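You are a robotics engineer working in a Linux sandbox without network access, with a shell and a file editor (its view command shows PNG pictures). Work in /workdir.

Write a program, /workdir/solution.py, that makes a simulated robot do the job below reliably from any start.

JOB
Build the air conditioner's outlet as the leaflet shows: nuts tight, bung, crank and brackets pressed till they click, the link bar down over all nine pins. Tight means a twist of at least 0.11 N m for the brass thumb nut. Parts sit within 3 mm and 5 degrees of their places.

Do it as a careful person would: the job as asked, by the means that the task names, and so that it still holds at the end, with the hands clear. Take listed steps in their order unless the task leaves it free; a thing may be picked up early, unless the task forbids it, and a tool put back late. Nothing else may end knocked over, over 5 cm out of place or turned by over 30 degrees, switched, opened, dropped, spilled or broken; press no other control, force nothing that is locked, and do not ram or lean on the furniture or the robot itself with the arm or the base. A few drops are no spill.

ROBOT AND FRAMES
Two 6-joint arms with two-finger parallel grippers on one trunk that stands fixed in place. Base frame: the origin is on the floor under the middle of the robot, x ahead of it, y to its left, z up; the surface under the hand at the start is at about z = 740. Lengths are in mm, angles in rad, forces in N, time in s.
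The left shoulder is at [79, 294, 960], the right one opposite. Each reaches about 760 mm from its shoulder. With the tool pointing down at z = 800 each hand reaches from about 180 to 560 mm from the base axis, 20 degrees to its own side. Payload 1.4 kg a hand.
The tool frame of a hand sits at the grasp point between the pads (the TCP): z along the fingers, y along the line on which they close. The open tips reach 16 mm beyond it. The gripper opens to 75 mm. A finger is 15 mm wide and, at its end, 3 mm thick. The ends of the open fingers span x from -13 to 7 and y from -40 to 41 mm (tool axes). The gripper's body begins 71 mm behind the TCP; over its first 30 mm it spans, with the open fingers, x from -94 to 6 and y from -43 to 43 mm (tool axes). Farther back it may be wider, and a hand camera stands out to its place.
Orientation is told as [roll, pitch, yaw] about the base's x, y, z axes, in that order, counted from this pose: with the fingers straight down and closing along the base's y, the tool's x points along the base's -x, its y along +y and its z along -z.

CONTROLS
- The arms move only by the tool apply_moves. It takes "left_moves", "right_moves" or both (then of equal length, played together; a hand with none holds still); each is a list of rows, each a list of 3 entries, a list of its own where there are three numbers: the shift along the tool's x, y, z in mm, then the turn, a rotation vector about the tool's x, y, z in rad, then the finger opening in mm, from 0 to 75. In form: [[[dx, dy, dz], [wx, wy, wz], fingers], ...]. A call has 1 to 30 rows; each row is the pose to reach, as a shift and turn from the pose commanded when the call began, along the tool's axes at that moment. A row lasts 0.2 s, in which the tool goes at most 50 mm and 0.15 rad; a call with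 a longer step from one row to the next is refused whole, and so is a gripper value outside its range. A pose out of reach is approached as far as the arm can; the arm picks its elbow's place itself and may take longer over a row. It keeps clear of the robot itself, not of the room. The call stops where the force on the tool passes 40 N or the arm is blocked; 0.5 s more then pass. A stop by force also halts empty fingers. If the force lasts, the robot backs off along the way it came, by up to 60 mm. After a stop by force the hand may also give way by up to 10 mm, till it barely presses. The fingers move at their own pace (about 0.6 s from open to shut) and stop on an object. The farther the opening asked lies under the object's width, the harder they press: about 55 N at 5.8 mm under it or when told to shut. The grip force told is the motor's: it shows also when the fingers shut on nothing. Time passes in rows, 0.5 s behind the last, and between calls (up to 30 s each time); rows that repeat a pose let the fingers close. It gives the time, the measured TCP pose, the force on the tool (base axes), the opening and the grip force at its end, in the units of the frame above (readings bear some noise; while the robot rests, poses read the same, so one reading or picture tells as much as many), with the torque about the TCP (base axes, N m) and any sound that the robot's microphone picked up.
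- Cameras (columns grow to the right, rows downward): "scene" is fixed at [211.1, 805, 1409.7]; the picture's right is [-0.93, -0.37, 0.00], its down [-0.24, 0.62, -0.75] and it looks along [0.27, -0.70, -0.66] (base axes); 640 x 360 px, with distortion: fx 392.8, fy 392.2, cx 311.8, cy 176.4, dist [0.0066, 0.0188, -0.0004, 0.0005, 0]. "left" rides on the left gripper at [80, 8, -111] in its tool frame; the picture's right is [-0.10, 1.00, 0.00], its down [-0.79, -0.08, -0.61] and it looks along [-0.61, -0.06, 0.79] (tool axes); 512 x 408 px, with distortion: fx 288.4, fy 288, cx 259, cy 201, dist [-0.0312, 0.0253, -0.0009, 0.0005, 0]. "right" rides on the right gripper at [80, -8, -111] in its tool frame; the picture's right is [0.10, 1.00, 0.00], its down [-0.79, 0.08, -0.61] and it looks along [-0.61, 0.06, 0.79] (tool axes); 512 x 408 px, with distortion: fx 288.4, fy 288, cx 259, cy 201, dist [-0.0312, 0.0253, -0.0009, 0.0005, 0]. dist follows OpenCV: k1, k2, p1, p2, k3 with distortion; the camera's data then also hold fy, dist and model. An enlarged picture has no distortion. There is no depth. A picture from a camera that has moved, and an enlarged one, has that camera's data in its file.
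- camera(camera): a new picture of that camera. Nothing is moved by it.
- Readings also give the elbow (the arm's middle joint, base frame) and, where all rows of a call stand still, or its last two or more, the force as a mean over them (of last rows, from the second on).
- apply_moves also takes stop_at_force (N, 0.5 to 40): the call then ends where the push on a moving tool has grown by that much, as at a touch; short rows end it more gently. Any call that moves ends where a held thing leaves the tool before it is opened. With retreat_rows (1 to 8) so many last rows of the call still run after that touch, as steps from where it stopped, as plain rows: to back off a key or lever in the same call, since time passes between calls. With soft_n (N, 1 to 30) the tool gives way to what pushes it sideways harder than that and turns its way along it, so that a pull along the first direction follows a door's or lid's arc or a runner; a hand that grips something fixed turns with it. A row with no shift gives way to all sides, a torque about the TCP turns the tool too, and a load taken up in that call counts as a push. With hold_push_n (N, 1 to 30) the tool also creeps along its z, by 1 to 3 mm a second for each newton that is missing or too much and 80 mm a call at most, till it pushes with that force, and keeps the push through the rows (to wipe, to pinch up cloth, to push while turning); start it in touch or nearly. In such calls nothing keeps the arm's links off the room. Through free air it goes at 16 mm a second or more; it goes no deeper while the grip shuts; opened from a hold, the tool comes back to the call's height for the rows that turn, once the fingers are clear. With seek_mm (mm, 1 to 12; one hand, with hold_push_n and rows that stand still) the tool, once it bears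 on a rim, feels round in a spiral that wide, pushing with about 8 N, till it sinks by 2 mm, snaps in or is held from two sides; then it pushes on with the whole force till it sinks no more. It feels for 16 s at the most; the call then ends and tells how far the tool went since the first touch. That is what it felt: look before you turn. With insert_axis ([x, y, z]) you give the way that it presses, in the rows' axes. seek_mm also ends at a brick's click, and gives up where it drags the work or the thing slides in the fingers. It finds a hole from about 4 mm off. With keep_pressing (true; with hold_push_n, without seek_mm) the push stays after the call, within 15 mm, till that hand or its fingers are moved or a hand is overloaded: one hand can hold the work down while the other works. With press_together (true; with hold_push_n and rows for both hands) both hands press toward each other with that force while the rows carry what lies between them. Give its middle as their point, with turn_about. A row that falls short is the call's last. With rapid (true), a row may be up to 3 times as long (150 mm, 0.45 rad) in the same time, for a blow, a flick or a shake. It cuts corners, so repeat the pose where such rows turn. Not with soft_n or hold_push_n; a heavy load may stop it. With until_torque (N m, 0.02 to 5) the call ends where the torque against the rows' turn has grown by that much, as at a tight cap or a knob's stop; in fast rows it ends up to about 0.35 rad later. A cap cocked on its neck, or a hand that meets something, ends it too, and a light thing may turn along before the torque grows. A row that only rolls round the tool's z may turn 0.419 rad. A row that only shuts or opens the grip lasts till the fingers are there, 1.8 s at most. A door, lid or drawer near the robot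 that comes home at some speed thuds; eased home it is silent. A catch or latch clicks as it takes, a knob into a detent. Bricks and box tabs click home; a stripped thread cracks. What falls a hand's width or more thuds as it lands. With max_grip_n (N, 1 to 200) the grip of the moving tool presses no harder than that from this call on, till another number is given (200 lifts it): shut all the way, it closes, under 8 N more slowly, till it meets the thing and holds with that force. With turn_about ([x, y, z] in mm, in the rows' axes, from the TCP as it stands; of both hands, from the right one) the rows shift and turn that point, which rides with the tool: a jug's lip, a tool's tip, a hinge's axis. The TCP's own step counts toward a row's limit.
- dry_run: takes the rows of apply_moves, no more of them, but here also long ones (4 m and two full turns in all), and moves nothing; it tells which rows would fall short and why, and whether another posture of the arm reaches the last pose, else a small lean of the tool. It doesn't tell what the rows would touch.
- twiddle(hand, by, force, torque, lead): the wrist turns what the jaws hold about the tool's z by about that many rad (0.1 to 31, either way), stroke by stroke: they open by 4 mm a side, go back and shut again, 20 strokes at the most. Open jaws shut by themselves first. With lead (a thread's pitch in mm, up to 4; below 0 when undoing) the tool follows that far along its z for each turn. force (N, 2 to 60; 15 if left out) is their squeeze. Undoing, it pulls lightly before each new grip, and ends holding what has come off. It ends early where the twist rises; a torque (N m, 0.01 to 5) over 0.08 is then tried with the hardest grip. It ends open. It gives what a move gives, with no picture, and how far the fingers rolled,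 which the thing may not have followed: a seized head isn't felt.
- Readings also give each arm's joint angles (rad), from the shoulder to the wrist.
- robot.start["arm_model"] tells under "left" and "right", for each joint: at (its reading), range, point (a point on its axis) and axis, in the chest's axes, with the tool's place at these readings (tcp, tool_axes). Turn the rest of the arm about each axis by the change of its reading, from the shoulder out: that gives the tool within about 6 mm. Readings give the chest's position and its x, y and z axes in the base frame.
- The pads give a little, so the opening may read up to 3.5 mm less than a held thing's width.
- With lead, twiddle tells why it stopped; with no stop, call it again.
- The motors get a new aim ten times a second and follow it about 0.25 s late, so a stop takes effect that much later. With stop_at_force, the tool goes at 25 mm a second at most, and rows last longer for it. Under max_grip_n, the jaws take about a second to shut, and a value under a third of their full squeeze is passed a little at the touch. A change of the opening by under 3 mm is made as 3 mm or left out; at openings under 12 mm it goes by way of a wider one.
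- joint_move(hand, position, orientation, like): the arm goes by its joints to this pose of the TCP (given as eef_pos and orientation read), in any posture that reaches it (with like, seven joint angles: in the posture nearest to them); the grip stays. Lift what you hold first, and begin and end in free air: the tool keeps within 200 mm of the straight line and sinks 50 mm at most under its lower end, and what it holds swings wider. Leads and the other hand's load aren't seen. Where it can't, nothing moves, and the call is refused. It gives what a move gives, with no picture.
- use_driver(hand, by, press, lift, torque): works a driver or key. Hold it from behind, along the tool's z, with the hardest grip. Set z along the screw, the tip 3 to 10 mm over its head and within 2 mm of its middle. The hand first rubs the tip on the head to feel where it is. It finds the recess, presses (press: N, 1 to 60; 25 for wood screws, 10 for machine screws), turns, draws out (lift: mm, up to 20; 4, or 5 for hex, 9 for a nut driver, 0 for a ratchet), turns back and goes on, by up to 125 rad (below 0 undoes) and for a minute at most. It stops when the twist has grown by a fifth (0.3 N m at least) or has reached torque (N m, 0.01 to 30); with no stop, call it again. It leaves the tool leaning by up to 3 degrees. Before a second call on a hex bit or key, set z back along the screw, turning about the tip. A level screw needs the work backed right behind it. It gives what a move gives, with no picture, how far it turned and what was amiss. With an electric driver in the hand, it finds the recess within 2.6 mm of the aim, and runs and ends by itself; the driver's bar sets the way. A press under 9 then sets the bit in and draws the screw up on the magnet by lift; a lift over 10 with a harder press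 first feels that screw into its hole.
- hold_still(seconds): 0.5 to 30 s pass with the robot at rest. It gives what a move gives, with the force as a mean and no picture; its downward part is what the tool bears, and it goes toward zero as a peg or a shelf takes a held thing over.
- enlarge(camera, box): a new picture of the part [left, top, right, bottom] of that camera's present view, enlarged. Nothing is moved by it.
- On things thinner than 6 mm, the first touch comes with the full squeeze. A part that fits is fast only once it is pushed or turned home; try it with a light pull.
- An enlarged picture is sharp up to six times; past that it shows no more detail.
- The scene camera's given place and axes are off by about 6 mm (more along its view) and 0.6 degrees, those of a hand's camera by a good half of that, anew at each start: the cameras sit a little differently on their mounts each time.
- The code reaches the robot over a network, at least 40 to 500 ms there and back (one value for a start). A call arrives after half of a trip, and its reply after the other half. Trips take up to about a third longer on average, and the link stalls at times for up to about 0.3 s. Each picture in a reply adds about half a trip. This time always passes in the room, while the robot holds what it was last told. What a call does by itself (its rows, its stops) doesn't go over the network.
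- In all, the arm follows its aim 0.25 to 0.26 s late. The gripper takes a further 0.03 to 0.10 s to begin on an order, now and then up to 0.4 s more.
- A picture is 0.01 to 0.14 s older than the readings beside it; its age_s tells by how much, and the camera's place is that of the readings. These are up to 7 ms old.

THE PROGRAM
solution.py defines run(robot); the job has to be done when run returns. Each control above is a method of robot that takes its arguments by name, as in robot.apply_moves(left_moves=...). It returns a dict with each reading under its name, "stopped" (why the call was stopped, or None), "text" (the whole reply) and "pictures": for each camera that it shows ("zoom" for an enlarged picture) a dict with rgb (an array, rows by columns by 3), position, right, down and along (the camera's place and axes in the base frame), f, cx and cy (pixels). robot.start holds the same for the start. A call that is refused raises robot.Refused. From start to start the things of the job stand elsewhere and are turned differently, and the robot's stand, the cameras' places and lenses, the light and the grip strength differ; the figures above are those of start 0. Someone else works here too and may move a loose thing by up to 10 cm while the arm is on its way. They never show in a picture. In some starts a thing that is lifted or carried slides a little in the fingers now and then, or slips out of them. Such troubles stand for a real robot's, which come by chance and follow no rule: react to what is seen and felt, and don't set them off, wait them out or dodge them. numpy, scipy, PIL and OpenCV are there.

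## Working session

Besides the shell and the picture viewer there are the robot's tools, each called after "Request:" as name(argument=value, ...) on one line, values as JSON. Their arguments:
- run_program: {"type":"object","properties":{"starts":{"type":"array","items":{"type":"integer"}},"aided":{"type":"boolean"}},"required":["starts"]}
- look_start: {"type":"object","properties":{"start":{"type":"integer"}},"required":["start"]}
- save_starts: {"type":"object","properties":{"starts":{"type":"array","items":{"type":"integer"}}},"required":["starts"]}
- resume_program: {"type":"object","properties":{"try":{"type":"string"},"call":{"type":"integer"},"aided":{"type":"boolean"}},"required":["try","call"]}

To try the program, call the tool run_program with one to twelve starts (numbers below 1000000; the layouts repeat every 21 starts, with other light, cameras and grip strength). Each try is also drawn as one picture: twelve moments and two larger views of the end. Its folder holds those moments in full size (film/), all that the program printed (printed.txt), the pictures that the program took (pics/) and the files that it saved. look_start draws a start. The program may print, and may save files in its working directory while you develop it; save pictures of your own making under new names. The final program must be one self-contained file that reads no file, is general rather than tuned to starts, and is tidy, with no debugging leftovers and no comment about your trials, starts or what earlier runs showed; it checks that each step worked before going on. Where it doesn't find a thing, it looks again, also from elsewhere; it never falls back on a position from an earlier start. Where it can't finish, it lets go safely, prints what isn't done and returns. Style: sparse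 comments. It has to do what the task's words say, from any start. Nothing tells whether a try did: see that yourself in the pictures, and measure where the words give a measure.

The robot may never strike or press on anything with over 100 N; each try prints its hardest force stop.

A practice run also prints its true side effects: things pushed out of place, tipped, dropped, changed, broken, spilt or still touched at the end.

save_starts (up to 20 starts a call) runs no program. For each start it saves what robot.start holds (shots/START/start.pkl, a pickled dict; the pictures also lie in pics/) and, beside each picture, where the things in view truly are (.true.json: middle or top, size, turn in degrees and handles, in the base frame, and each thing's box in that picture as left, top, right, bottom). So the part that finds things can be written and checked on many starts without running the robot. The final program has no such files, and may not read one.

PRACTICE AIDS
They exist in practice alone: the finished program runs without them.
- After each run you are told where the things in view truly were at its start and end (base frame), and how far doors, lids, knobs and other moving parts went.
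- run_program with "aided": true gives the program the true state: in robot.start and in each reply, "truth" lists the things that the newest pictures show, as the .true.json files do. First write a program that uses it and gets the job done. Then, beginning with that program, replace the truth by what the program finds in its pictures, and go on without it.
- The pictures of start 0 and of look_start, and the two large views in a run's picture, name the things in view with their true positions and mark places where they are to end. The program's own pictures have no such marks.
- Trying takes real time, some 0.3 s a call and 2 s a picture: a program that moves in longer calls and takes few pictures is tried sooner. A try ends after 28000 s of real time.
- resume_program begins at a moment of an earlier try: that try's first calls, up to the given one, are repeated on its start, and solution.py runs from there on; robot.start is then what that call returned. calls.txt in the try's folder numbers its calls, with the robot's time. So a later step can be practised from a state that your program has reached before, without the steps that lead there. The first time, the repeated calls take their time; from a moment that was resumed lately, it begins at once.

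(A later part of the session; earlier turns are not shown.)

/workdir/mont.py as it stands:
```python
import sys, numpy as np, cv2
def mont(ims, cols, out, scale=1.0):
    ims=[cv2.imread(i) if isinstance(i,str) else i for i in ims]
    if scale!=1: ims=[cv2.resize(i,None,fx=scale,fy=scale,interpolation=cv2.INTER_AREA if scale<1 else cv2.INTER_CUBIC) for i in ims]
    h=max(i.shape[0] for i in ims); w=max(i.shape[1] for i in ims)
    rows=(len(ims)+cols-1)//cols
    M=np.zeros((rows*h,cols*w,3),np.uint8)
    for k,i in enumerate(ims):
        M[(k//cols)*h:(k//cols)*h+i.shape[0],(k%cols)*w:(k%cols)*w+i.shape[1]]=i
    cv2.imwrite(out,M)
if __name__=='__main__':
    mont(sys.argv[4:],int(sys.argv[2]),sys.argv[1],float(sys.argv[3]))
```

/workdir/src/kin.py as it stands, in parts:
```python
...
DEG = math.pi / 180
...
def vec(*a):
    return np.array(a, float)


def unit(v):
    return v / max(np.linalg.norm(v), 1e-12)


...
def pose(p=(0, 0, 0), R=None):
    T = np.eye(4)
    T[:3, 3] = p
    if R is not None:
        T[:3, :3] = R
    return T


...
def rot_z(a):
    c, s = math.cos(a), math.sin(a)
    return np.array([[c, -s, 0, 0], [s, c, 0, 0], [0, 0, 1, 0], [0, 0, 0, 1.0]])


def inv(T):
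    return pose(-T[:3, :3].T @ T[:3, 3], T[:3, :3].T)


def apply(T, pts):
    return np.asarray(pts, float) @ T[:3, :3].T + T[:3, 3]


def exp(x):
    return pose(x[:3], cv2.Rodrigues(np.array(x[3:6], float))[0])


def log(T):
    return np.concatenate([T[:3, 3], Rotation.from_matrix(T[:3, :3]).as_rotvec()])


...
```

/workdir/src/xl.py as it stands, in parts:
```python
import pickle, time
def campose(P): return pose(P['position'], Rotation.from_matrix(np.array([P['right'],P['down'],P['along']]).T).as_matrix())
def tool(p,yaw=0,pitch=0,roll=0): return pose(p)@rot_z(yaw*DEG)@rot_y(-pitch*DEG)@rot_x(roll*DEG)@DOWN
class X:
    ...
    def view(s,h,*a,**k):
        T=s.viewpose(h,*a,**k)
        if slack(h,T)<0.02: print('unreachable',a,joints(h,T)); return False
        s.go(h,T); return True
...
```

Request:
run_program(starts=[0,1,3,8], aided=true)

```text
start 0: the program ran to its end; ended at 133 s after 93 calls; force stops 0; side effects: none; picture: runs/006_start0/film.png
truly, at the start (base frame, mm): air outlet base middle [519.0, 47.0, 759.0], turned -87.0 degrees; vane middle [681.0, 448.0, 774.0], turned 61.0 degrees; vane middle [334.0, 307.0, 778.0], turned -87.0 degrees; vane middle [277.0, 450.0, 774.0], turned 156.0 degrees; vane middle [384.0, 417.0, 774.0], turned -97.0 degrees; vane middle [476.0, 422.0, 774.0], turned 94.0 degrees; vane middle [270.0, 368.0, 774.0], turned 17.0 degrees; vane middle [572.0, 362.0, 778.0], turned -87.0 degrees; vane middle [730.0, 205.0, 774.0], turned 142.0 degrees; swing motor middle [297.0, -333.0, 755.0], turned -46.0 degrees; link bar middle [306.0, 65.0, 763.0], turned -94.0 degrees; louvre middle [378.0, 60.0, 763.0], turned -94.0 degrees; drain bung middle [480.0, -325.0, 749.0], turned 137.0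 degrees; brass thumb nut middle [250.0, 75.0, 747.0], turned -150.0 degrees; brass thumb nut middle [623.0, -145.0, 747.0], turned 91.0 degrees; louvre bracket middle [627.0, -97.0, 746.0], turned -72.0 degrees
truly, at the end (base frame, mm): air outlet base middle [519.0, 47.0, 759.0], turned -87.0 degrees; vane middle [681.0, 448.0, 774.0], turned 61.0 degrees; vane middle [277.0, 450.0, 774.0], turned 156.0 degrees; vane middle [384.0, 417.0, 774.0], turned -97.0 degrees; vane middle [476.0, 422.0, 774.0], turned 94.0 degrees; vane middle [270.0, 368.0, 774.0], turned 17.0 degrees; vane middle [572.0, 362.0, 778.0], turned -87.0 degrees; vane middle [730.0, 205.0, 774.0], turned 142.0 degrees; swing motor middle [297.0, -333.0, 755.0], turned -46.0 degrees; link bar middle [306.0, 65.0, 763.0], turned -94.0 degrees; louvre middle [378.0, 60.0, 763.0], turned -94.0 degrees; brass thumb nut middle [250.0, 75.0, 747.0], turned -150.0 degrees; brass thumb nut middle [623.0, -145.0, 747.0], turned 91.0 degrees; louvre bracket middle [607.0, -339.0, 746.0], turned 165.0 degrees; louvre bracket middle [627.0, -97.0, 746.0], turned -72.0 degrees; crank middle [419.0, -333.0, 746.0], turned 102.0 degrees

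go left [516. 183. 883.] 5 t 61.0 None err [-1.2 -0.6  2.8] 0.5 [-1.0, -0.4, 0.2] 75.1 0.2 
go left [491.  93. 939.] 8 t 64.0 None err [-0.7 -1.5 -1.1] 0.3 [0.1, 1.6, -1.0] 75.1 0.1 
go left [280. 420. 930.] 22 t 69.8 None err [ 0.1 -1.1  1.5] 0.4 [-0.1, -0.9, -0.6] 75.1 0.0 
go left [280. 420. 930.] 1 t 70.8 None err [ 0.1 -1.1  1.5] 0.5 [-0.3, -0.5, -0.9] 75.1 0.0 
go right [468.   2. 851.] 18 t 75.3 None err [ 2.4 -1.8  3.7] 0.3 [-2.8, -2.1, 0.6] 75.1 0.1 
go right [502.   2. 918.] 5 t 77.8 None err [1.5 0.4 0.2] 0.3 [-3.6, -3.4, -1.9] 75.1 0.1 
go right [460. -68. 927.] 5 t 80.1 None err [-0.7 -0.8 -2.3] 0.4 [3.1, 1.9, 0.5] 75.1 0.1 
go right [406.  21. 874.] 6 t 82.7 None err [-0.2 -1.4 -0.6] 0.0 [1.3, 3.0, 0.1] 75.1 0.0 
go right [499. -29. 881.] 9 t 85.9 None err [ 1.2  0.5 -0.4] 0.4 [5.3, 2.6, -0.1] 75.1 0.1 
go right [488. -84. 901.] 4 t 88.1 None err [ 1.3 -0.5  0.8] 0.3 [5.4, 3.0, 1.1] 75.1 0.0 
go right [491. -42. 859.] 6 t 90.6 None err [-0.6 -0.8  1.5] 0.6 [-5.2, -2.2, -1.3] 75.1 0.1 
go right [466.  26. 851.] 4 t 92.8 None err [ 0.4  0.  -0.8] 0.4 [0.3, 0.7, -0.7] 75.1 0.1 
go right [421. -10. 883.] 4 t 95.0 None err [0.9 2.6 2.3] 0.3 [1.9, 0.6, 0.3] 75.1 0.1 
go right [480. -77. 854.] 6 t 97.6 None err [0.2 1.3 1.4] 0.5 [-2.9, -2.1, 0.1] 75.1 0.0 
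go right [483. -68. 854.] 5 t 100.0 None err [-1.   0.8 -0.8] 0.3 [-0.2, 0.3, -1.1] 75.1 0.0 
go right [481. -82. 897.] 8 t 103.0 None err [ 0.3 -0.9 -1.9] 0.1 [-3.0, -0.2, -1.4] 75.1 0.0 
go right [431. -70. 916.] 7 t 105.8 None err [ 0.9 -0.2 -0.7] 0.6 [0.6, -0.2, -1.6] 75.1 0.0 
go right [462. -11. 903.] 4 t 108.0 None err [ 2.8 -0.5  2.2] 0.3 [-3.4, -2.0, -0.8] 75.1 0.0 
go right [470.  60. 934.] 8 t 111.0 None err [1.7 0.7 1.4] 0.3 [-5.5, -3.2, -2.0] 75.1 0.1 
go right [431.  -6. 878.] 7 t 113.9 None err [-2.2 -0.4 -0. ] 0.3 [2.2, 1.6, 0.1] 75.1 0.0 
go right [499.  95. 858.] 6 t 116.5 None err [-1.8  1.5  0.8] 0.4 [-3.9, -3.2, -0.1] 75.1 0.2 
go right [464.  58. 922.] 5 t 118.8 None err [-1.4  0.3 -1.8] 0.4 [3.9, 3.3, 0.2] 75.1 0.0 
go right [482. -33. 888.] 5 t 121.2 None err [-0.1 -1.7 -2.7] 0.2 [3.3, 1.6, 0.1] 75.1 0.1 
go right [473. -22. 919.] 4 t 123.4 None err [-0.1 -1.3 -0.7] 0.4 [3.4, 1.7, -0.6] 75.1 0.1 
go right [510.  10. 940.] 6 t 126.0 None err [-0.7  0.9  1.4] 0.2 [-4.2, -0.9, -0.8] 75.1 0.1 
go right [521.  15. 867.] 5 t 128.3 None err [0.8 0.5 0.8] 0.4 [3.2, 3.1, 1.7] 75.1 0.2 
go right [ 280. -420.  930.] 17 t 133.2 None err [-0.3 -0.4  1.2] 0.1 [0.5, -1.3, 0.6] 75.1 0.1

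start 1: the program ran to its end; ended at 113 s after 93 calls; force stops 0; side effects: none; picture: runs/006_start1/film.png
truly, at the start (base frame, mm): air outlet base middle [476.0, 100.0, 759.0], turned -90.0 degrees; vane middle [197.0, 376.0, 774.0], turned 48.0 degrees; vane middle [263.0, 511.0, 774.0], turned -168.0 degrees; vane middle [408.0, 532.0, 774.0], turned -53.0 degrees; vane middle [594.0, 266.0, 774.0], turned 128.0 degrees; vane middle [473.0, 544.0, 774.0], turned -166.0 degrees; vane middle [325.0, 531.0, 774.0], turned 13.0 degrees; vane middle [612.0, 364.0, 774.0], turned -116.0 degrees; vane middle [518.0, 378.0, 778.0], turned -90.0 degrees; swing motor middle [591.0, -148.0, 755.0], turned -120.0 degrees; link bar middle [283.0, 106.0, 763.0], turned -88.0 degrees; louvre middle [356.0, 109.0, 763.0], turned -88.0 degrees; drain bung middle [399.0, -277.0, 749.0], turned -98.0 degrees; brass thumb nut middle [481.0, -186.0, 762.0], turned 169.0 degrees; brass thumb nut middle [311.0, -156.0, 762.0], turned -171.0 degrees; louvre bracket middle [302.0, -291.0, 746.0], turned 61.0 degrees
truly, at the end (base frame, mm): air outlet base middle [476.0, 100.0, 759.0], turned -90.0 degrees; vane middle [197.0, 376.0, 774.0], turned 48.0 degrees; vane middle [263.0, 511.0, 774.0], turned -168.0 degrees; vane middle [408.0, 532.0, 774.0], turned -53.0 degrees; vane middle [473.0, 544.0, 774.0], turned -166.0 degrees; vane middle [325.0, 531.0, 774.0], turned 13.0 degrees; vane middle [518.0, 378.0, 778.0], turned -90.0 degrees; swing motor middle [591.0, -148.0, 755.0], turned -120.0 degrees; link bar middle [283.0, 106.0, 763.0], turned -88.0 degrees; louvre middle [356.0, 109.0, 763.0], turned -88.0 degrees; drain bung middle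 [399.0, -277.0, 749.0], turned -98.0 degrees; brass thumb nut middle [481.0, -186.0, 762.0], turned 169.0 degrees; brass thumb nut middle [311.0, -156.0, 762.0], turned -171.0 degrees; louvre bracket middle [302.0, -291.0, 746.0], turned 61.0 degrees; louvre bracket middle [448.0, -283.0, 746.0], turned -84.0 degrees; crank middle [210.0, -57.0, 746.0], turned -39.0 degrees
0.0 
go left [486. 201. 919.] 8 t 51.6 None err [-0.1 -0.9 -0.7] 0.1 [-0.7, -0.8, 0.9] 75.0 0.2 
go left [451. 144. 939.] 5 t 53.5 None err [0.6 1.  0.1] 0.7 [2.5, -3.0, 0.8] 75.0 0.1 
go left [280. 420. 930.] 22 t 58.7 None err [ 0.7  0.  -1.1] 0.5 [3.1, 2.3, 1.1] 75.0 0.0 
go left [280. 420. 930.] 1 t 59.6 None err [ 0.6 -0.1 -1.1] 0.6 [1.8, 0.8, 0.5] 75.0 0.1 
go right [462.  -1. 850.] 21 t 64.4 None err [-1.  -0.5 -0.9] 0.2 [-2.5, -2.5, -0.4] 75.0 0.0 
go right [425.  54. 850.] 9 t 67.1 None err [-0.4  0.  -1. ] 0.4 [-0.7, -0.8, -0.3] 75.0 0.1 
go right [401. -38. 904.] 8 t 69.6 None err [-0.1  1.2 -0.4] 0.5 [2.4, 2.3, 0.4] 75.0 0.1 
go right [480. -30. 892.] 6 t 71.7 None err [ 1.2 -0.1  0.7] 0.3 [-4.6, -2.4, -0.5] 75.0 0.1 
go right [433. -41. 875.] 7 t 74.0 None err [ 0.  -0.2  1. ] 0.3 [7.1, 6.4, 0.9] 75.0 0.1 
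go right [442. -32. 901.] 7 t 76.2 None err [-0.4 -0.8 -0.8] 0.5 [2.9, 1.4, 0.5] 75.0 0.1 
go right [396. -42. 903.] 6 t 78.3 None err [-0.3 -0.6 -0.6] 0.1 [2.3, 1.3, -0.4] 75.0 0.1 
go right [443.  11. 858.] 5 t 80.2 None err [0.3 1.2 0.3] 0.2 [-3.2, -2.2, -0.1] 75.0 0.0 
go right [464. -59. 884.] 5 t 82.0 None err [ 0.3  0.6 -0.2] 0.3 [-4.5, -1.9, -0.6] 75.0 0.2 
go right [432. -23. 854.] 4 t 83.7 None err [ 0.3  0.6 -2.2] 0.4 [-0.6, -0.2, -1.6] 75.0 0.0 
go right [411. -15. 903.] 5 t 85.6 None err [-0.5  0.9 -0.8] 0.3 [0.0, -0.2, -2.0] 75.0 0.2 
go right [413. -26. 861.] 4 t 87.3 None err [-1.4 -0.5  1.4] 0.3 [0.4, 0.4, 1.1] 75.0 0.0 
go right [410.  13. 918.] 4 t 88.9 None err [-0.6 -0.2  0.4] 0.2 [-3.5, -3.4, -1.2] 75.0 0.0 
go right [434. -14. 854.] 4 t 90.6 None err [-0.6 -0.  -1.9] 0.4 [2.3, 2.5, -0.4] 75.0 0.0 
go right [427. -60. 935.] 6 t 92.7 None err [ 0.5 -0.  -1. ] 0.3 [2.5, 1.7, -0.3] 75.0 0.0 
go right [460. -79. 869.] 6 t 94.8 None err [ 0.3  0.1 -0.6] 0.5 [-0.1, -0.5, 1.3] 75.0 0.0 
go right [433. -29. 898.] 4 t 96.5 None err [-2.6 -0.2 -2.2] 0.4 [1.4, 0.4, -0.7] 75.0 0.0 
go right [381. -16. 916.] 7 t 98.7 None err [-0.9  1.2  0.1] 0.2 [2.8, 2.1, 0.0] 75.0 0.0 
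go right [485.   6. 923.] 7 t 101.0 None err [-0.6 -0.8  0.2] 0.5 [-4.6, -1.7, -0.1] 75.0 0.1 
go right [431. 115. 934.] 6 t 103.1 None err [-1.1  0.7 -0.2] 0.1 [-4.5, -2.9, -0.7] 75.0 0.0 
go right [393.   0. 895.] 7 t 105.4 None err [-1.8  0.1  0.1] 0.4 [1.7, 2.9, -0.1] 75.0 0.0 
go right [461. 149. 859.] 7 t 107.7 None err [0.8 1.1 0.3] 0.2 [-3.9, -3.6, -0.1] 75.0 0.0 
go right [ 280. -420.  930.] 21 t 112.8 None err [1.5 0.5 1.1] 0.3 [2.0, -1.3, 0.4] 75.0 0.0

start 3: the program ran to its end; ended at 111 s after 92 calls; force stops 0; side effects: none; picture: runs/006_start3/film.png
truly, at the start (base frame, mm): air outlet base middle [575.0, -40.0, 759.0], turned -94.0 degrees; vane middle [292.0, 194.0, 774.0], turned -140.0 degrees; vane middle [313.0, 90.0, 774.0], turned 6.0 degrees; vane middle [755.0, 256.0, 774.0], turned -5.0 degrees; vane middle [706.0, 58.0, 774.0], turned 5.0 degrees; vane middle [377.0, 409.0, 774.0], turned 122.0 degrees; vane middle [442.0, 355.0, 774.0], turned 31.0 degrees; vane middle [510.0, 352.0, 774.0], turned -61.0 degrees; swing motor middle [704.0, -170.0, 755.0], turned -70.0 degrees; link bar middle [366.0, -50.0, 763.0], turned -90.0 degrees; louvre middle [439.0, -50.0, 763.0], turned -90.0 degrees; drain bung middle [356.0, -435.0, 749.0], turned 20.0 degrees; brass thumb nut middle [329.0, -150.0, 747.0], turned -83.0 degrees; brass thumb nut middle [507.0, -401.0, 749.0], turned 1.0 degrees; louvre bracket middle [782.0, -372.0, 746.0], turned -141.0 degrees; louvre bracket middle [483.0, -442.0, 746.0], turned -148.0 degrees
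truly, at the end (base frame, mm): air outlet base middle [575.0, -40.0, 759.0], turned -94.0 degrees; vane middle [292.0, 194.0, 774.0], turned -140.0 degrees; vane middle [313.0, 90.0, 774.0], turned 6.0 degrees; vane middle [755.0, 256.0, 774.0], turned -5.0 degrees; vane middle [706.0, 58.0, 774.0], turned 5.0 degrees; vane middle [706.0, 130.0, 774.0], turned 138.0 degrees; swing motor middle [704.0, -170.0, 755.0], turned -70.0 degrees; link bar middle [366.0, -50.0, 763.0], turned -90.0 degrees; louvre middle [439.0, -50.0, 763.0], turned -90.0 degrees; drain bung middle [356.0, -435.0, 749.0], turned 20.0 degrees; brass thumb nut middle [329.0, -150.0, 747.0], turned -83.0 degrees; brass thumb nut middle [507.0, -401.0, 749.0], turned 1.0 degrees; louvre bracket middle [782.0, -372.0, 746.0], turned -141.0 degrees; louvre bracket middle [483.0, -442.0, 746.0], turned -148.0 degrees; crank middle [312.0, -246.0, 746.0], turned -94.0 degrees; parts block middle [511.0, -339.0, 753.0], turned -90.0 degrees
8.6 None err [-0.2 -0.2  1.5] 0.2 [-3.5, 1.2, -1.4] 75.0 0.1 
go left [553.  79. 922.] 6 t 50.7 None err [-0.7  0.1 -0.8] 0.2 [-1.1, -0.1, -1.1] 75.0 0.1 
go left [594. 196. 903.] 7 t 53.0 None err [-2.   0.3  3.2] 0.6 [-3.3, 0.1, 0.0] 75.0 0.0 
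go left [280. 420. 930.] 21 t 58.1 None err [ 0.1 -0.5  0.1] 0.2 [0.8, -0.1, -0.4] 75.0 0.1 
go right [ 555. -172.  906.] 20 t 62.8 None err [ 1.1 -1.   1.4] 0.2 [-4.6, -1.0, -0.2] 75.0 0.1 
go right [ 549. -217.  868.] 5 t 64.7 None err [1.8 0.  1.5] 0.2 [-3.9, -0.3, -0.2] 75.0 0.0 
go right [ 562. -166.  892.] 4 t 66.3 None err [0.6 1.1 0.8] 0.3 [-5.2, -1.8, -1.0] 75.0 0.0 
go right [507. -37. 910.] 9 t 69.0 None err [-0.6  0.8  0.2] 0.4 [3.0, 2.6, -0.2] 75.0 0.0 
go right [542. -61. 903.] 7 t 71.3 None err [-1.  -1.  -0.6] 0.4 [1.2, -0.2, 0.2] 75.0 0.1 
go right [ 550. -159.  871.] 5 t 73.2 None err [-0.3 -1.3 -0.9] 0.4 [2.9, 0.7, -0.5] 75.0 0.0 
go right [ 500. -220.  918.] 5 t 75.1 None err [ 0.2 -2.2 -1. ] 0.4 [1.8, 0.9, -0.3] 75.0 0.1 
go right [529.  20. 912.] 9 t 77.8 None err [ 1.5 -0.  -0.3] 0.3 [-6.3, -4.3, -2.4] 75.0 0.2 
go right [526. -36. 873.] 5 t 79.7 None err [-0.2  0.4 -2.4] 0.4 [4.7, 2.0, -0.3] 75.0 0.1 
go right [ 494. -197.  930.] 8 t 82.2 None err [ 0.6  0.7 -2. ] 0.3 [3.1, 1.0, 1.0] 75.0 0.1 
go right [ 510. -200.  892.] 4 t 83.8 None err [-1.5 -1.2 -0.1] 0.1 [-1.8, 0.7, 0.2] 75.0 0.0 
go right [552. -84. 883.] 6 t 85.9 None err [ 1.2 -1.3 -1.1] 0.1 [-5.8, -0.8, -1.1] 75.0 0.1 
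go right [510.  32. 894.] 6 t 88.0 None err [-0.8  1.5 -3.2] 0.2 [4.0, 3.3, 0.6] 75.0 0.1 
go right [514. -80. 901.] 6 t 90.1 None err [-1.9  0.  -2.2] 0.3 [3.2, 0.6, 0.5] 75.0 0.1 
go right [466. -62. 878.] 4 t 91.8 None err [ 0.3  0.1 -2.4] 0.4 [3.2, 1.7, 0.1] 75.0 0.1 
go right [ 563. -161.  851.] 6 t 93.9 None err [ 1.6 -0.7 -0.1] 0.2 [0.1, -0.3, 0.5] 75.0 0.1 
go right [ 467. -158.  901.] 5 t 95.8 None err [ 1.3 -1.4 -1.5] 0.1 [3.6, 0.4, 0.3] 75.0 0.0 
go right [474.  -4. 888.] 7 t 98.0 None err [1.4 2.  1.9] 0.3 [-2.7, -1.9, -0.8] 75.0 0.1 
go right [ 565. -170.  865.] 11 t 101.1 None err [-2.9 -0.4  0.2] 0.1 [-3.7, -0.4, -0.2] 75.0 0.1 
go right [458.  28. 879.] 8 t 103.6 None err [ 0.1 -1.1 -1.5] 0.4 [3.0, 2.3, -0.2] 75.0 0.0 
go right [540. -39. 878.] 5 t 105.5 None err [-0.   0.5 -1.9] 0.4 [-5.1, -4.1, 0.1] 75.0 0.0 
go right [ 533. -140.  869.] 7 t 107.8 None err [-0.4 -0.7 -1.8] 0.2 [2.3, 0.7, 0.2] 75.0 0.1 
go right [ 280. -420.  930.] 13 t 111.3 None err [ 1.  -0.9 -1.4] 0.2 [1.8, -0.8, -0.1] 75.0 0.1

start 8: the program ran to its end; ended at 133 s after 93 calls; force stops 0; side effects: none; picture: runs/006_start8/film.png
truly, at the start (base frame, mm): air outlet base middle [472.0, 30.0, 759.0], turned -88.0 degrees; vane middle [272.0, 462.0, 774.0], turned -134.0 degrees; vane middle [217.0, 97.0, 774.0], turned 12.0 degrees; vane middle [582.0, 216.0, 774.0], turned -162.0 degrees; vane middle [342.0, 466.0, 774.0], turned -168.0 degrees; vane middle [604.0, 457.0, 774.0], turned -149.0 degrees; vane middle [535.0, 457.0, 774.0], turned -161.0 degrees; vane middle [215.0, 218.0, 774.0], turned -11.0 degrees; vane middle [610.0, 360.0, 774.0], turned 152.0 degrees; swing motor middle [234.0, -189.0, 755.0], turned 165.0 degrees; link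 bar middle [266.0, 50.0, 763.0], turned -90.0 degrees; louvre middle [339.0, 50.0, 763.0], turned -90.0 degrees; drain bung middle [570.0, -57.0, 749.0], turned -141.0 degrees; brass thumb nut middle [587.0, -8.0, 747.0], turned -6.0 degrees; brass thumb nut middle [471.0, -210.0, 762.0], turned -104.0 degrees; louvre bracket middle [240.0, -349.0, 746.0], turned 114.0 degrees
truly, at the end (base frame, mm): air outlet base middle [472.0, 30.0, 759.0], turned -88.0 degrees; vane middle [272.0, 462.0, 774.0], turned -134.0 degrees; vane middle [217.0, 97.0, 774.0], turned 12.0 degrees; vane middle [582.0, 216.0, 774.0], turned -162.0 degrees; vane middle [604.0, 457.0, 774.0], turned -149.0 degrees; vane middle [535.0, 457.0, 774.0], turned -161.0 degrees; vane middle [215.0, 218.0, 774.0], turned -11.0 degrees; vane middle [610.0, 360.0, 774.0], turned 152.0 degrees; swing motor middle [234.0, -189.0, 755.0], turned 165.0 degrees; link bar middle [266.0, 50.0, 763.0], turned -90.0 degrees; louvre middle [339.0, 50.0, 763.0], turned -90.0 degrees; drain bung middle [570.0, -57.0, 749.0], turned -141.0 degrees; brass thumb nut middle [587.0, -8.0, 747.0], turned -6.0 degrees; brass thumb nut middle [471.0, -210.0, 762.0], turned -104.0 degrees; louvre bracket middle [240.0, -349.0, 746.0], turned 114.0 degrees; louvre bracket middle [222.0, -139.0, 746.0], turned 76.0 degrees
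rr [-0.1 -0.5 -0.8] 0.5 [3.6, -0.9, 0.1] 75.1 0.1 
go left [445.  75. 939.] 8 t 61.3 None err [-0.5 -0.4  0.4] 0.4 [-0.2, 1.1, -0.2] 75.1 0.0 
go left [280. 420. 930.] 22 t 67.0 None err [-0.4  1.5  0.3] 0.3 [3.8, 2.6, 0.7] 75.1 0.0 
go left [280. 420. 930.] 1 t 68.0 None err [-0.5  1.3  0.2] 0.3 [1.6, 1.7, 1.0] 75.1 0.2 
go right [461. -69. 850.] 21 t 73.0 None err [-1.4 -1.5 -1.1] 0.4 [-1.3, -2.0, -0.4] 75.1 0.0 
go right [469.  48. 932.] 7 t 75.6 None err [ 1.2 -1.   1.9] 0.3 [-4.7, -4.6, -1.1] 75.1 0.1 
go right [440. -39. 906.] 8 t 78.4 None err [-0.2  1.1  0.6] 0.3 [-1.6, -2.1, -0.2] 75.1 0.1 
go right [ 504. -118.  873.] 8 t 81.5 None err [ 0.7 -0.   0.7] 0.2 [-4.8, -1.4, -1.6] 75.1 0.1 
go right [440. 104. 921.] 9 t 84.5 None err [-0.8  0.7  0.5] 0.2 [-2.5, -2.9, -0.8] 75.1 0.1 
go right [421. -14. 851.] 7 t 87.1 None err [-0.5  0.2 -1.1] 0.2 [2.1, 2.1, -0.8] 75.1 0.1 
go right [456. -75. 895.] 10 t 90.3 None err [ 0.5 -0.9  0.7] 0.2 [-3.7, -1.9, -1.2] 75.1 0.1 
go right [421. 101. 867.] 8 t 93.2 None err [-1.6 -1.1  1. ] 0.6 [0.1, -0.2, -0.8] 75.1 0.0 
go right [ 401. -108.  904.] 8 t 96.1 None err [ 1.3  0.4 -0.5] 0.3 [2.2, 1.1, -0.1] 75.1 0.0 
go right [ 480. -100.  892.] 6 t 98.5 None err [ 1.8 -0.6  2. ] 0.2 [-1.8, -1.2, 0.5] 75.1 0.2 
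go right [ 436. -111.  875.] 7 t 101.1 None err [ 0.  -0.6 -0.2] 0.2 [-1.8, -1.3, 0.3] 75.1 0.1 
go right [ 441. -102.  901.] 7 t 103.8 None err [-0.5 -0.8 -1.5] 0.4 [3.4, -0.1, 0.1] 75.1 0.0 
go right [ 396. -112.  902.] 6 t 106.2 None err [0.8 0.5 0.7] 0.4 [1.9, 0.3, 0.4] 75.1 0.0 
go right [ 466. -129.  884.] 5 t 108.5 None err [ 0.9 -0.5 -0.1] 0.6 [-5.2, -1.5, -1.2] 75.1 0.1 
go right [432. -94. 854.] 4 t 110.5 None err [-1.1 -1.2 -0.6] 0.3 [3.5, 0.4, 0.2] 75.1 0.0 
go right [412. -85. 903.] 5 t 112.7 None err [-0.5  1.2  0.1] 0.4 [2.0, 0.4, -0.6] 75.1 0.0 
go right [414. -97. 862.] 4 t 114.8 None err [-0.2  0.1  0.5] 0.4 [-0.1, -0.6, 1.2] 75.1 0.0 
go right [ 428. -130.  935.] 7 t 117.4 None err [-0.5 -0.8 -0.9] 0.3 [-0.3, 0.5, -1.4] 75.1 0.0 
go right [ 462. -151.  868.] 6 t 119.9 None err [-1.3 -0.3  0.1] 0.2 [-4.3, 1.3, 0.4] 75.1 0.1 
go right [382. -87. 916.] 8 t 122.7 None err [-1.4  0.1 -0.4] 0.3 [4.4, 2.1, 0.6] 75.1 0.0 
go right [450.  42. 910.] 7 t 125.3 None err [-1.2 -0.5  1.5] 0.3 [-4.5, -3.0, -0.5] 75.1 0.0 
go right [450. 124. 887.] 5 t 127.5 None err [-1.7 -0.3 -0.5] 0.2 [3.7, 2.3, 0.3] 75.1 0.0 
go right [ 280. -420.  930.] 20 t 132.8 None err [-1.1  0.1  0.2] 0.4 [2.9, -0.7, 0.5] 75.1 0.0
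```

```bash
cd /workdir; ls -la --time-style=full-iso runs/
```

```text
total 40
drwxr-xr-x 10 agent agent 4096 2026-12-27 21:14:46.568679049 +0000 .
drwxr-xr-x  8 agent agent 4096 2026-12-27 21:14:33.808678439 +0000 ..
drwxr-xr-x  3 agent agent 4096 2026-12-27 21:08:02.939891340 +0000 002_start1
drwxr-xr-x  4 agent agent 4096 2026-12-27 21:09:21.808663524 +0000 003_start3
drwxr-xr-x  4 agent agent 4096 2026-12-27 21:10:53.296667897 +0000 004_start0
drwxr-xr-x  4 agent agent 4096 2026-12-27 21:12:30.108672525 +0000 005_start0
drwxr-xr-x  4 agent agent 4096 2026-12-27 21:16:13.124683187 +0000 006_start0
drwxr-xr-x  4 agent agent 4096 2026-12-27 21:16:06.996682894 +0000 006_start1
drwxr-xr-x  4 agent agent 4096 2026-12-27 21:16:05.984682846 +0000 006_start3
drwxr-xr-x  4 agent agent 4096 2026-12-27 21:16:16.380683343 +0000 006_start8
```

```bash
cd /workdir; cat > src/see.py <<'E'


# ---------------------------------------------------------------- pictures and edge models

class View:
    """An undistorted picture; T is where its camera is thought to be."""

    def __init__(self, picture, T):
        img = np.ascontiguousarray(picture['rgb'])
        self.f = vec(picture['f'], picture.get('fy', picture['f']))
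        self.c = vec(picture['cx'], picture['cy'])
        if picture.get('dist') is not None:
            K = np.array([[self.f[0], 0, self.c[0]], [0, self.f[1], self.c[1]], [0, 0, 1]])
            mx, my = cv2.initUndistortRectifyMap(K, np.array(picture['dist'], float), None, K,
                                                 img.shape[1::-1], cv2.CV_32FC1)
            img = cv2.remap(img, mx, my, cv2.INTER_CUBIC, borderMode=cv2.BORDER_REPLICATE)
        self.raw = img
        self.img = cv2.GaussianBlur(img.astype(np.float32), (0, 0), 0.8)
        self.h, self.w = img.shape[:2]
        self.T = T
        self.blocked = np.zeros((self.h, self.w), bool)

    def pixels(self, local):
        return local[..., :2] / np.maximum(local[..., 2:], 1.0) * self.f + self.c

    def project(self, pts):
        return self.pixels(apply(inv(self.T), pts))

    def on_plane(self, uv, z):
        d = (np.asarray(uv, float) - self.c) / self.f
        d = np.concatenate([d, np.ones(d.shape[:-1] + (1,))], -1) @ self.T[:3, :3].T
        return self.T[:3, 3] + d * ((z - self.T[2, 3]) / np.minimum(d[..., 2:], -0.02))

    def free(self, uv, margin=2):
        ok = ((uv > margin) & (uv < vec(self.w, self.h) - 1 - margin)).all(-1)
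        i = np.where(ok[..., None], uv + 0.5, 0).astype(int)
        return ok & ~self.blocked[i[..., 1], i[..., 0]]


def sample(img, uv):
    uv = uv.astype(np.float32)
    return cv2.remap(img, uv[..., 0], uv[..., 1], cv2.INTER_LINEAR, borderMode=cv2.BORDER_REPLICATE)


def circle(r, n=24, at=(0, 0)):
    a = np.arange(n) * 2 * math.pi / n
    return np.stack([np.cos(a), np.sin(a)], 1) * r + at


def oblong(x0, x1, y0, y1, r=0.0):
    if r == 0:
        return np.array([[x1, y1], [x0, y1], [x0, y0], [x1, y0]], float)
    mids = [(x1 - r, y1 - r), (x0 + r, y1 - r), (x0 + r, y0 + r), (x1 - r, y0 + r)]
    a = np.arange(5) * math.pi / 8
    return np.concatenate([np.stack([np.cos(a + k * math.pi / 2), np.sin(a + k * math.pi / 2)], 1) * r + m
                           for k, m in enumerate(mids)])


def level(outline, z):
    return np.column_stack([outline, np.full(len(outline), float(z))])


def slab(outline, z0, z1):
    return [level(outline, z0), level(outline, z1)]


def block(x0, x1, y0, y1, z0, z1, r=0.0):
    return slab(oblong(x0, x1, y0, y1, r), z0, z1)


def turned(profile, at=(0, 0), n=24):
    return [level(circle(r, n, at), z) for r, z in profile]


def rod(r, z0, z1, at=(0, 0)):
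    return turned([(r, z0), (r, z1)], at)


def moved(T, rings):
    return [apply(T, r) for r in rings]


class Shape:
    """Convex solids, each a stack of rings, and the rims of holes in them."""

    def __init__(self, solids, holes=(), step=2.0):
        self.solids = solids
        self.hulls = []
        edges = []
        for rings in solids:
            rings = np.array(rings)
            nxt = np.roll(rings, -1, 1)
            side = np.cross(nxt[1:] - rings[:-1], rings[1:] - nxt[:-1])
            side /= np.linalg.norm(side, axis=2, keepdims=True) + 1e-12
            top = unit(np.cross(rings[-1], nxt[-1]).sum(0))
            foot = -unit(np.cross(rings[0], nxt[0]).sum(0))
            n = rings.shape[1]
            faces = np.concatenate([np.tile(foot, (1, n, 1)), side, np.tile(top, (1, n, 1))])
            normals = np.vstack([side.reshape(-1, 3), top, foot])
            self.hulls.append((normals, (rings.reshape(-1, 3) @ normals.T).max(0)))
            for a, b, n1, n2 in ((rings, nxt, faces[:-1], faces[1:]),
                                 (rings[:-1], rings[1:], side, np.roll(side, 1, 1))):
                e = np.concatenate([a, b, n1, n2], 2).reshape(-1, 12)
                edges.append(np.column_stack([e, np.zeros(len(e))]))
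        for rim in holes:
            nxt = np.roll(rim, -1, 0)
            n = np.tile(unit(np.cross(rim, nxt).sum(0)), (len(rim), 1))
            edges.append(np.column_stack([rim, nxt, n, n, np.ones(len(rim))]))
        self.edges = E = np.vstack(edges)
        length = np.linalg.norm(E[:, 3:6] - E[:, :3], axis=1)
        count = np.where(length > 0.15, np.ceil(length / step), 0).astype(int)
        self.of = k = np.repeat(np.arange(len(E)), count)
        self.at = (np.arange(len(k)) - np.repeat(np.cumsum(count) - count, count) + 0.5) / count[k]
        self.tangent = (E[k, 3:6] - E[k, :3]) / length[k, None]
        self.points = E[k, :3] + self.at[:, None] * (E[k, 3:6] - E[k, :3])
        self.length = length[k] / count[k]
        self.n1, self.n2, self.rim = E[k, 6:9], E[k, 9:12], E[k, 12] > 0
        self.crease = (self.n1 * self.n2).sum(1) < 0.85
        self.corners = np.vstack([np.vstack(r) for r in solids])

    def hides(self, pts, eye, skin=0.12):
        hidden = np.zeros(len(pts), bool)
        for normals, offsets in self.hulls:
            a = pts @ normals.T - offsets + skin
            b = eye @ normals.T - offsets + skin
            t = a / np.where(np.abs(a - b) < 1e-9, 1e-9, a - b)
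            enter = np.where(a > 0, np.where(b > 0, 2, t), 0).max(1)
            leave = np.where((b > 0) & (a <= 0), t, 1).min(1)
            hidden |= enter < leave
        return hidden

    def seen(self, eye, outline=False):
        """The edge points that show from eye."""
        ray = eye - self.points
        f1, f2 = (self.n1 * ray).sum(1) > 0, (self.n2 * ray).sum(1) > 0
        k = np.flatnonzero((f1 != f2) | (f1 & (self.rim | (self.crease & (not outline)))))
        out = (self.n1[k] + self.n2[k]) * 0.15
        return k[~self.hides(self.points[k] + out, eye)], f1 != f2

    def mask(self, view, T, grow=0):
        m = np.zeros((view.h, view.w), np.uint8)
        C = inv(view.T) @ T
        for rings in self.solids:
            local = apply(C, np.vstack(rings))
            if local[:, 2].min() > 10:
                uv = np.clip(view.pixels(local), -4000, 4000)
                cv2.fillConvexPoly(m, cv2.convexHull(np.round(uv * 16).astype(np.int32)), 1, shift=4)
        if grow:
            m = cv2.dilate(m, cv2.getStructuringElement(cv2.MORPH_ELLIPSE, (2 * grow + 1,) * 2))
        return m > 0


def edge_points(shape, view, T, outline=False, screens=()):
    """Visible edge points with their pixels and outward normals in the picture."""
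    C = inv(view.T) @ T
    eye = inv(C)[:3, 3]
    k, contour = shape.seen(eye, outline)
    P = apply(C, shape.points[k])
    uv = view.pixels(P)
    keep = view.free(uv) & (P[:, 2] > 30)
    for other, To in screens:
        if keep.any():
            keep[keep] = ~other.hides(apply(inv(To) @ T, shape.points[k[keep]]),
                                      apply(inv(To), view.T[:3, 3]), -0.6)
    k, P, uv = k[keep], P[keep], uv[keep]
    t = view.pixels(P + 0.1 * shape.tangent[k] @ C[:3, :3].T) - uv
    size = np.linalg.norm(t, axis=1) + 1e-9
    n = np.stack([t[:, 1], -t[:, 0]], 1) / size[:, None]
    out = np.where(shape.rim[k, None], np.cross(shape.tangent[k], shape.n1[k]), shape.n1[k] + shape.n2[k])
    n *= np.where(((view.pixels(P + 0.1 * out @ C[:3, :3].T) - uv) * n).sum(1) < 0, -1, 1)[:, None]
    return k, uv, n, size * 10 * shape.length[k], contour[k]


def edge_search(img, uv, n, reach, sign):
    """Offset along n to the likeliest edge, and its strength; sign > 0 asks for darker inside."""
    s = np.arange(-math.ceil(reach) - 2, math.ceil(reach) + 3.0)
    t = np.stack([-n[:, 1], n[:, 0]], 1)
    line = uv[:, None] + s[None, :, None] * n[:, None]
    prof = sum(sample(img, line + d * t[:, None]) for d in (-1.2, 0, 1.2)).reshape(len(uv), len(s), -1) / 3
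    g = (prof[:, 2:] - prof[:, :-2]) / 2
    mag = np.sqrt((g * g).mean(2))
    mag = np.where(g.sum(2) * sign[:, None] < 0, 0, mag)
    mid = mag[:, 1:-1]
    peak = (mid >= mag[:, :-2]) & (mid > mag[:, 2:])
    worth = peak * mid / (mid + 6.0) * np.exp(-0.5 * (s[2:-2] / (0.7 * reach)) ** 2)
    j = worth.argmax(1)
    i = np.arange(len(uv))
    a, b, c = mag[i, j], mag[i, j + 1], mag[i, j + 2]
    return s[j + 2] + np.clip(0.5 * (a - c) / np.minimum(a - 2 * b + c, -1e-6), -0.5, 0.5), b * (worth[i, j] > 0)
E
python3 - <<'E'
import pickle,cv2,numpy as np
from mont import mont
L=pickle.load(open('/workdir/runs/006_start8/log.pkl','rb'))
ims=[]
for i in range(0,44,2):
    im=L[i]['pic']['rgb'][:,:,::-1].copy(); cv2.putText(im,str(i),(5,400),0,1.5,(0,255,255),3); ims.append(im)
mont(ims,6,'/workdir/v/a.png',0.5)
E
```

```text
(no output)
```

View /workdir/v/a.png

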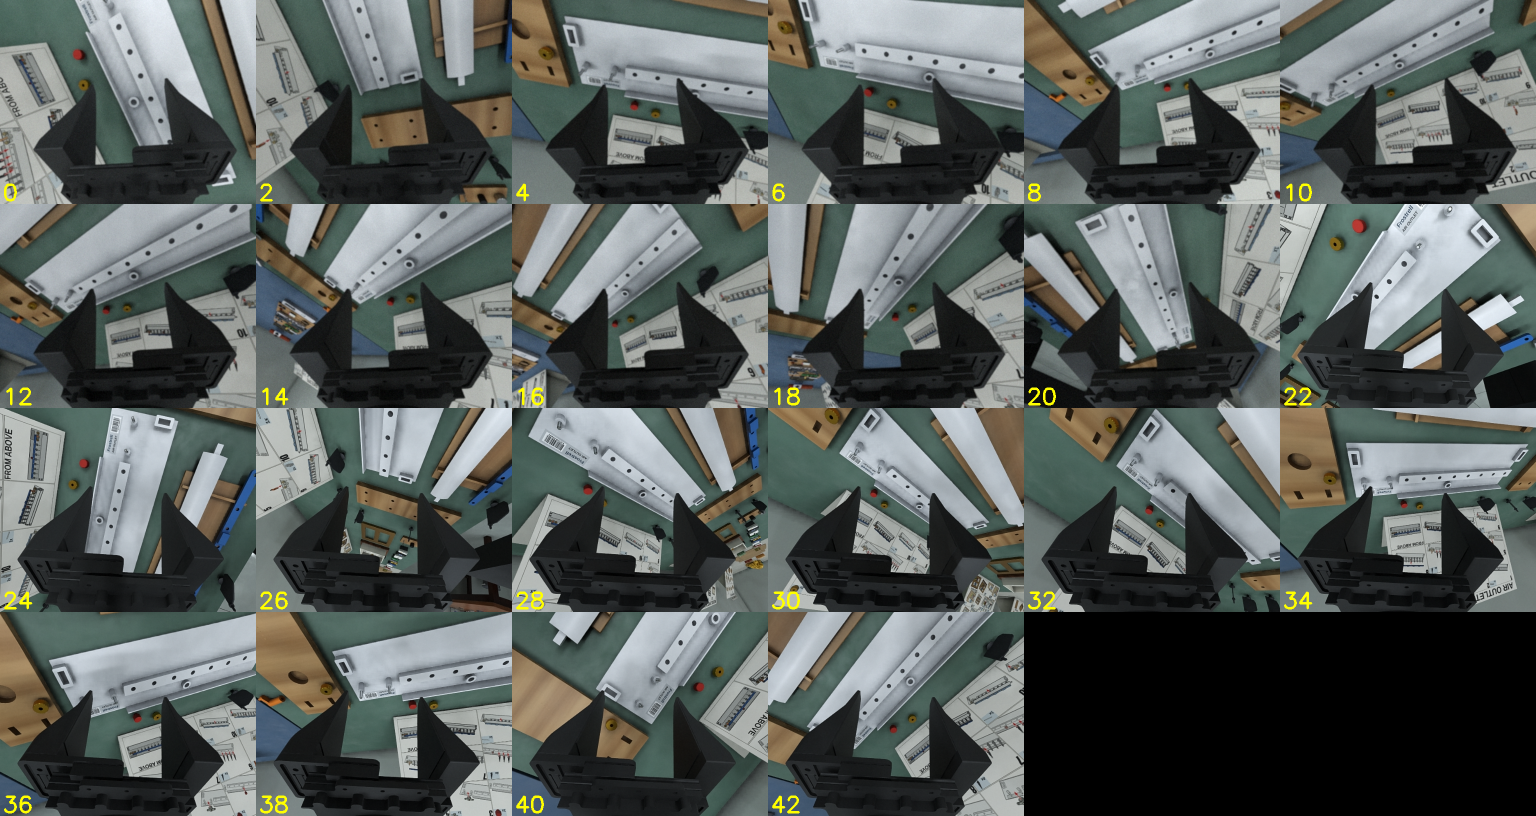

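```bash
cd /workdir; cat >> src/see.py <<'E'


class Fit:
    """A pose with its covariance (in the pivot's axes) and the share of edges that agree."""

    def __init__(self, T, cov, score, amount):
        self.T, self.cov, self.score, self.amount = T, cov, score, amount


def fit(shape, views, T0, sigma, pivot=None, reaches=(12, 8, 5, 3, 2), outline=False, dark=0,
        screens=(), start=None, tone=None):
    """Refines T0 on the pictures' edges; sigma is how far it may be off, in the pivot's axes."""
    P = np.eye(4) if pivot is None else pivot
    sigma = np.asarray(sigma, float)
    prior = np.diag(1 / (sigma * vec(1, 1, 1, DEG, DEG, DEG)) ** 2) if sigma.ndim == 1 else np.linalg.inv(sigma)
    T, H, score, amount = (T0 if start is None else start), prior, 0.0, 0.0
    pts = apply(inv(P), shape.points)
    for reach in reaches:
        found = []
        for view in views:
            k, uv, n, length, contour = edge_points(shape, view, T, outline, screens)
            if len(k):
                sign = np.where(shape.rim[k], 1 if dark <= 0 else -1, dark * contour)
                d, g = edge_search(view.img if tone is None else tone(view), uv, n, reach, sign)
                found.append((view, k, uv + d[:, None] * n, n, np.minimum(length / 6, 1), g, contour | shape.rim[k]))
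        if not found:
            return Fit(T, np.linalg.inv(prior), 0.0, 0.0)
        for spread in (0.6 * reach, 0.4 * reach, 0.25 * reach):
            H, b = prior.copy(), -prior @ log(inv(T0 @ P) @ T @ P)
            agree = amount = 0.0
            for view, k, target, n, share, g, sure in found:
                C = inv(view.T) @ T @ P
                X = apply(C, pts[k])
                r = ((target - view.pixels(X)) * n).sum(1)
                a = n * view.f / X[:, 2:]
                a = np.column_stack([a, -(a * X[:, :2]).sum(1) / X[:, 2]]) @ C[:3, :3]
                J = np.column_stack([a, np.cross(pts[k], a)])
                w = share * g * g / (g * g + 9) / (1 + (r / spread) ** 2) ** 2 / max(spread, 0.7) ** 2
                H += J.T @ (J * w[:, None])
                b += J.T @ (w * r)
                agree += (share * sure * (np.abs(r) < 1.5) * (g > 1.5)).sum()
                amount += (share * sure).sum()
            T = T @ P @ exp(np.linalg.solve(H, b)) @ inv(P)
            score = agree / max(amount, 1e-6)
    return Fit(T, np.linalg.inv(H), score, amount)
E
cat > dev.py <<'E'
import pickle,sys,glob,json,os
from mont import mont
for _f in ['kin','see']+[m for m in ['parts'] if os.path.exists(f'/workdir/src/{m}.py')]: exec(open(f'/workdir/src/{_f}.py').read())
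np.set_printoptions(precision=2,suppress=True,linewidth=170)
def campose(P): return pose(P['position'], Rotation.from_matrix(np.array([P['right'],P['down'],P['along']]).T).as_matrix())
def load(run):
    L=pickle.load(open(f'/workdir/runs/{run}/log.pkl','rb'))
    for e in L: e['view']=View(e['pic'],campose(e['pic']))
    return L
def draw(view,items,k=2,outline=False,gain=1.0,crop=None):
    im=view.raw[:,:,::-1]
    if gain!=1: im=(255*(im/255.)**(1/gain)).astype(np.uint8)
    im=cv2.resize(im,None,fx=k,fy=k,interpolation=cv2.INTER_CUBIC)
    for i,(s,T) in enumerate(items):
        _,uv,n,_,c=edge_points(s,view,T,outline)
        for p in uv: cv2.circle(im,tuple(np.round(((p+.5)*k-.5)*8).astype(int)),6,[(0,0,255),(0,255,0),(255,0,255),(0,255,255)][i%4],-1,cv2.LINE_AA,3)
    if crop is not None: im=im[int(crop[1]*k):int(crop[3]*k),int(crop[0]*k):int(crop[2]*k)]
    return im
def grid(view,box=None,k=3,step=10,gain=1.0):
    if box is None: box=(0,0,view.w,view.h)
    im=view.raw[box[1]:box[3],box[0]:box[2],::-1]
    if gain!=1: im=(255*(im/255.)**(1/gain)).astype(np.uint8)
    im=cv2.resize(im,None,fx=k,fy=k,interpolation=cv2.INTER_CUBIC)
    for x in range(-(-box[0]//step)*step,box[2],step):
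        for y in range(-(-box[1]//step)*step,box[3],step):
            p=(int((x-box[0]+.5)*k),int((y-box[1]+.5)*k)); big=x%(5*step)==0 and y%(5*step)==0
            cv2.circle(im,p,2 if big else 1,(0,0,255),-1)
            if big: cv2.putText(im,f'{x},{y}',(p[0]+3,p[1]-3),0,0.4,(0,255,255),1)
    return im
def ortho(view,T,x0,x1,y0,y1,k=4,step=10,gain=1.0):
    xs,ys=np.meshgrid(np.arange(x0,x1,1/k),np.arange(y1,y0,-1/k))
    im=sample(view.raw,view.project(apply(T,np.stack([xs,ys,0*xs],-1))))[:,:,::-1].copy()
    if gain!=1: im=(255*(im/255.)**(1/gain)).astype(np.uint8)
    for x in range(-(-x0//step)*step,x1,step):
        for y in range(-(-y0//step)*step,y1,step):
            p=(int((x-x0)*k),int((y1-y)*k)); big=x%(5*step)==0 and y%(5*step)==0
            cv2.circle(im,p,2 if big else 1,(0,0,255),-1)
            if big: cv2.putText(im,f'{x},{y}',(p[0]+3,p[1]-3),0,0.4,(0,200,255),1)
    return im
E
python3 - <<'E'
from dev import *
L=load('006_start8')
cv2.imwrite('v/a.png',grid(L[34]['view'],(110,50,512,200),4))
E
```

```text
(no output)
```

View /workdir/v/a.png

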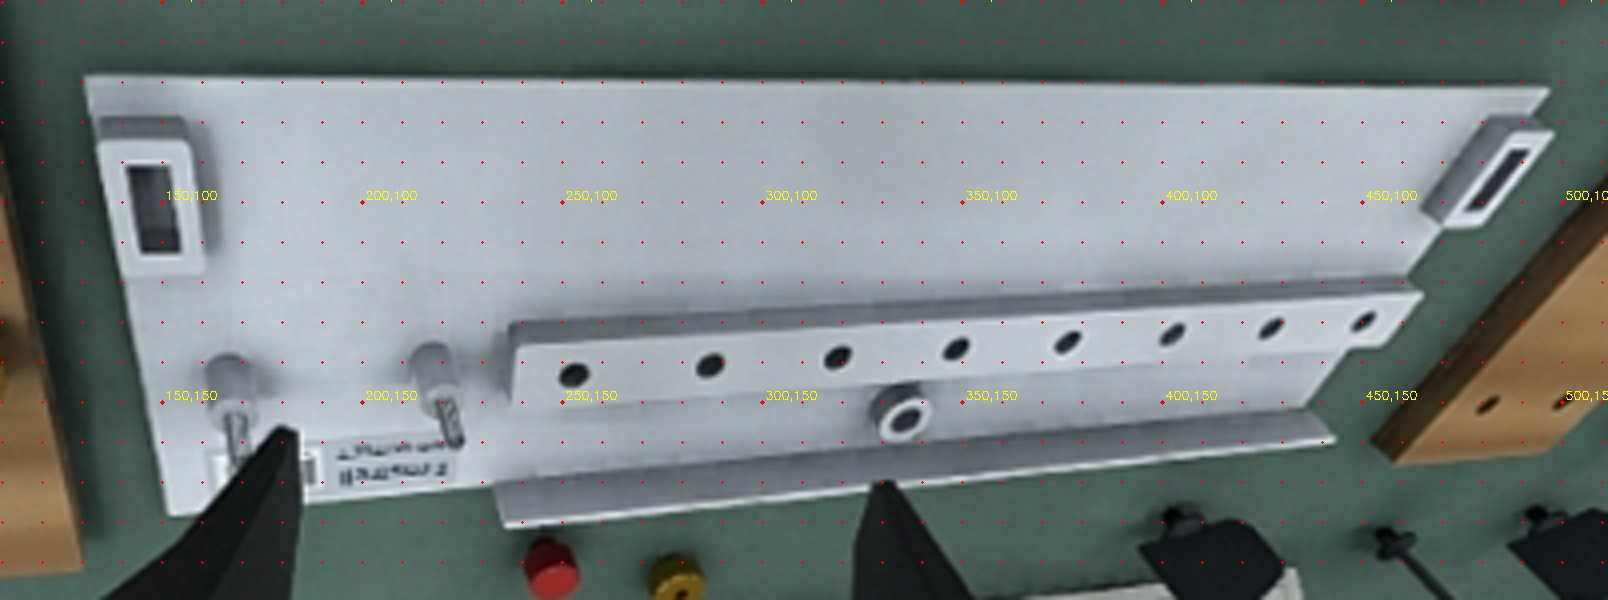

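```bash
cd /workdir; python3 - <<'E'
from dev import *
from scipy.optimize import least_squares
L=load('006_start8'); v=L[34]['view']
px=lambda x,y: vec(110+x/4-.5,50+y/4-.5)
B=pose((472,30,740))@rot_z(-88*DEG)
obj=np.array([[205,-63,3],[-205,-63,3],[205,63,3],[-205,60,3.]]); uv=np.array([px(85,76),px(1549,91),px(168,516),px(1308,410)])
T0=v.T.copy()
def res(x):
    v.T=T0@exp(x); return (v.project(apply(B,obj))-uv).ravel()
r=least_squares(res,np.zeros(6)); print(r.x[:3],r.x[3:]/DEG,r.fun)
def loc(p,z): return apply(inv(B),v.on_plane(px(*p),740+z))
for n,p,z in [('railbase',(511,324),3),('railbase2',(1408,277),3),('wallbase',(494,483),3),('sock',(100,118),3),('sock',(185,118),3),('stud',(229,375),3),('stud',(433,362),3),('drain',(896,405),3)]: print(n,loc(p,z))
for z in (11,13,15,17):
    print(z,[loc(p,z)[:2] for p in [(516,347),(1424,294),(574,375),(1363,322),(514,405),(903,419),(97,142),(188,142),(126,165),(180,253)]])
for z in (20,25,30): print(z,loc((505,526),z),loc((1335,440),z),loc((438,392),z))
E
```

```text
[-5.8  10.16 -4.23] [ 2.32  1.27 -3.01] [-0.34 -0.15  0.06  0.12  0.57  0.1  -0.19 -0.01]
railbase [110.49   2.87   3.  ]
railbase2 [-204.87    1.56    3.  ]
wallbase [111.06  61.01   3.  ]
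sock [203.44 -54.06   3.  ]
sock [186.53 -54.09   3.  ]
stud [184.22  14.43   3.  ]
stud [131.23  14.     3.  ]
drain [-21.    41.86   3.  ]
11 [array([110.81,   4.44]), array([-205.96,    2.99]), array([93.47, 14.97]), array([-187.51,   13.32]), array([109.7 ,  24.16]), array([-19.34,  40.9 ]), array([204.22, -52.99]), array([186.44, -52.92]), array([199.43, -47.9 ]), array([191.36, -26.63])]
13 [array([111.4 ,   2.91]), array([-202.77,    1.48]), array([94.2 , 13.36]), array([-184.47,   11.72]), array([110.3 ,  22.47]), array([-17.68,  39.08]), array([204.04, -54.04]), array([186.41, -53.97]), array([199.29, -48.99]), array([191.29, -27.9 ])]
15 [array([111.98,   1.39]), array([-199.58,   -0.03]), array([94.93, 11.76]), array([-181.43,   10.13]), array([110.89,  20.79]), array([-16.03,  37.26]), array([203.86, -55.09]), array([186.37, -55.02]), array([199.15, -50.08]), array([191.21, -29.17])]
17 [array([112.57,  -0.13]), array([-196.39,   -1.54]), array([95.66, 10.15]), array([-178.39,    8.53]), array([111.49,  19.1 ]), array([-14.37,  35.44]), array([203.68, -56.14]), array([186.34, -56.07]), array([199.01, -51.18]), array([191.14, -30.44])]
20 [111.27  62.66  20.  ] [-204.47   60.27   20.  ] [133.09  10.51  20.  ]
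25 [112.79  57.46  25.  ] [-196.22   55.13   25.  ] [134.14   6.43  25.  ]
30 [114.3   52.27  30.  ] [-187.97   49.99   30.  ] [135.19   2.35  30.  ]
```

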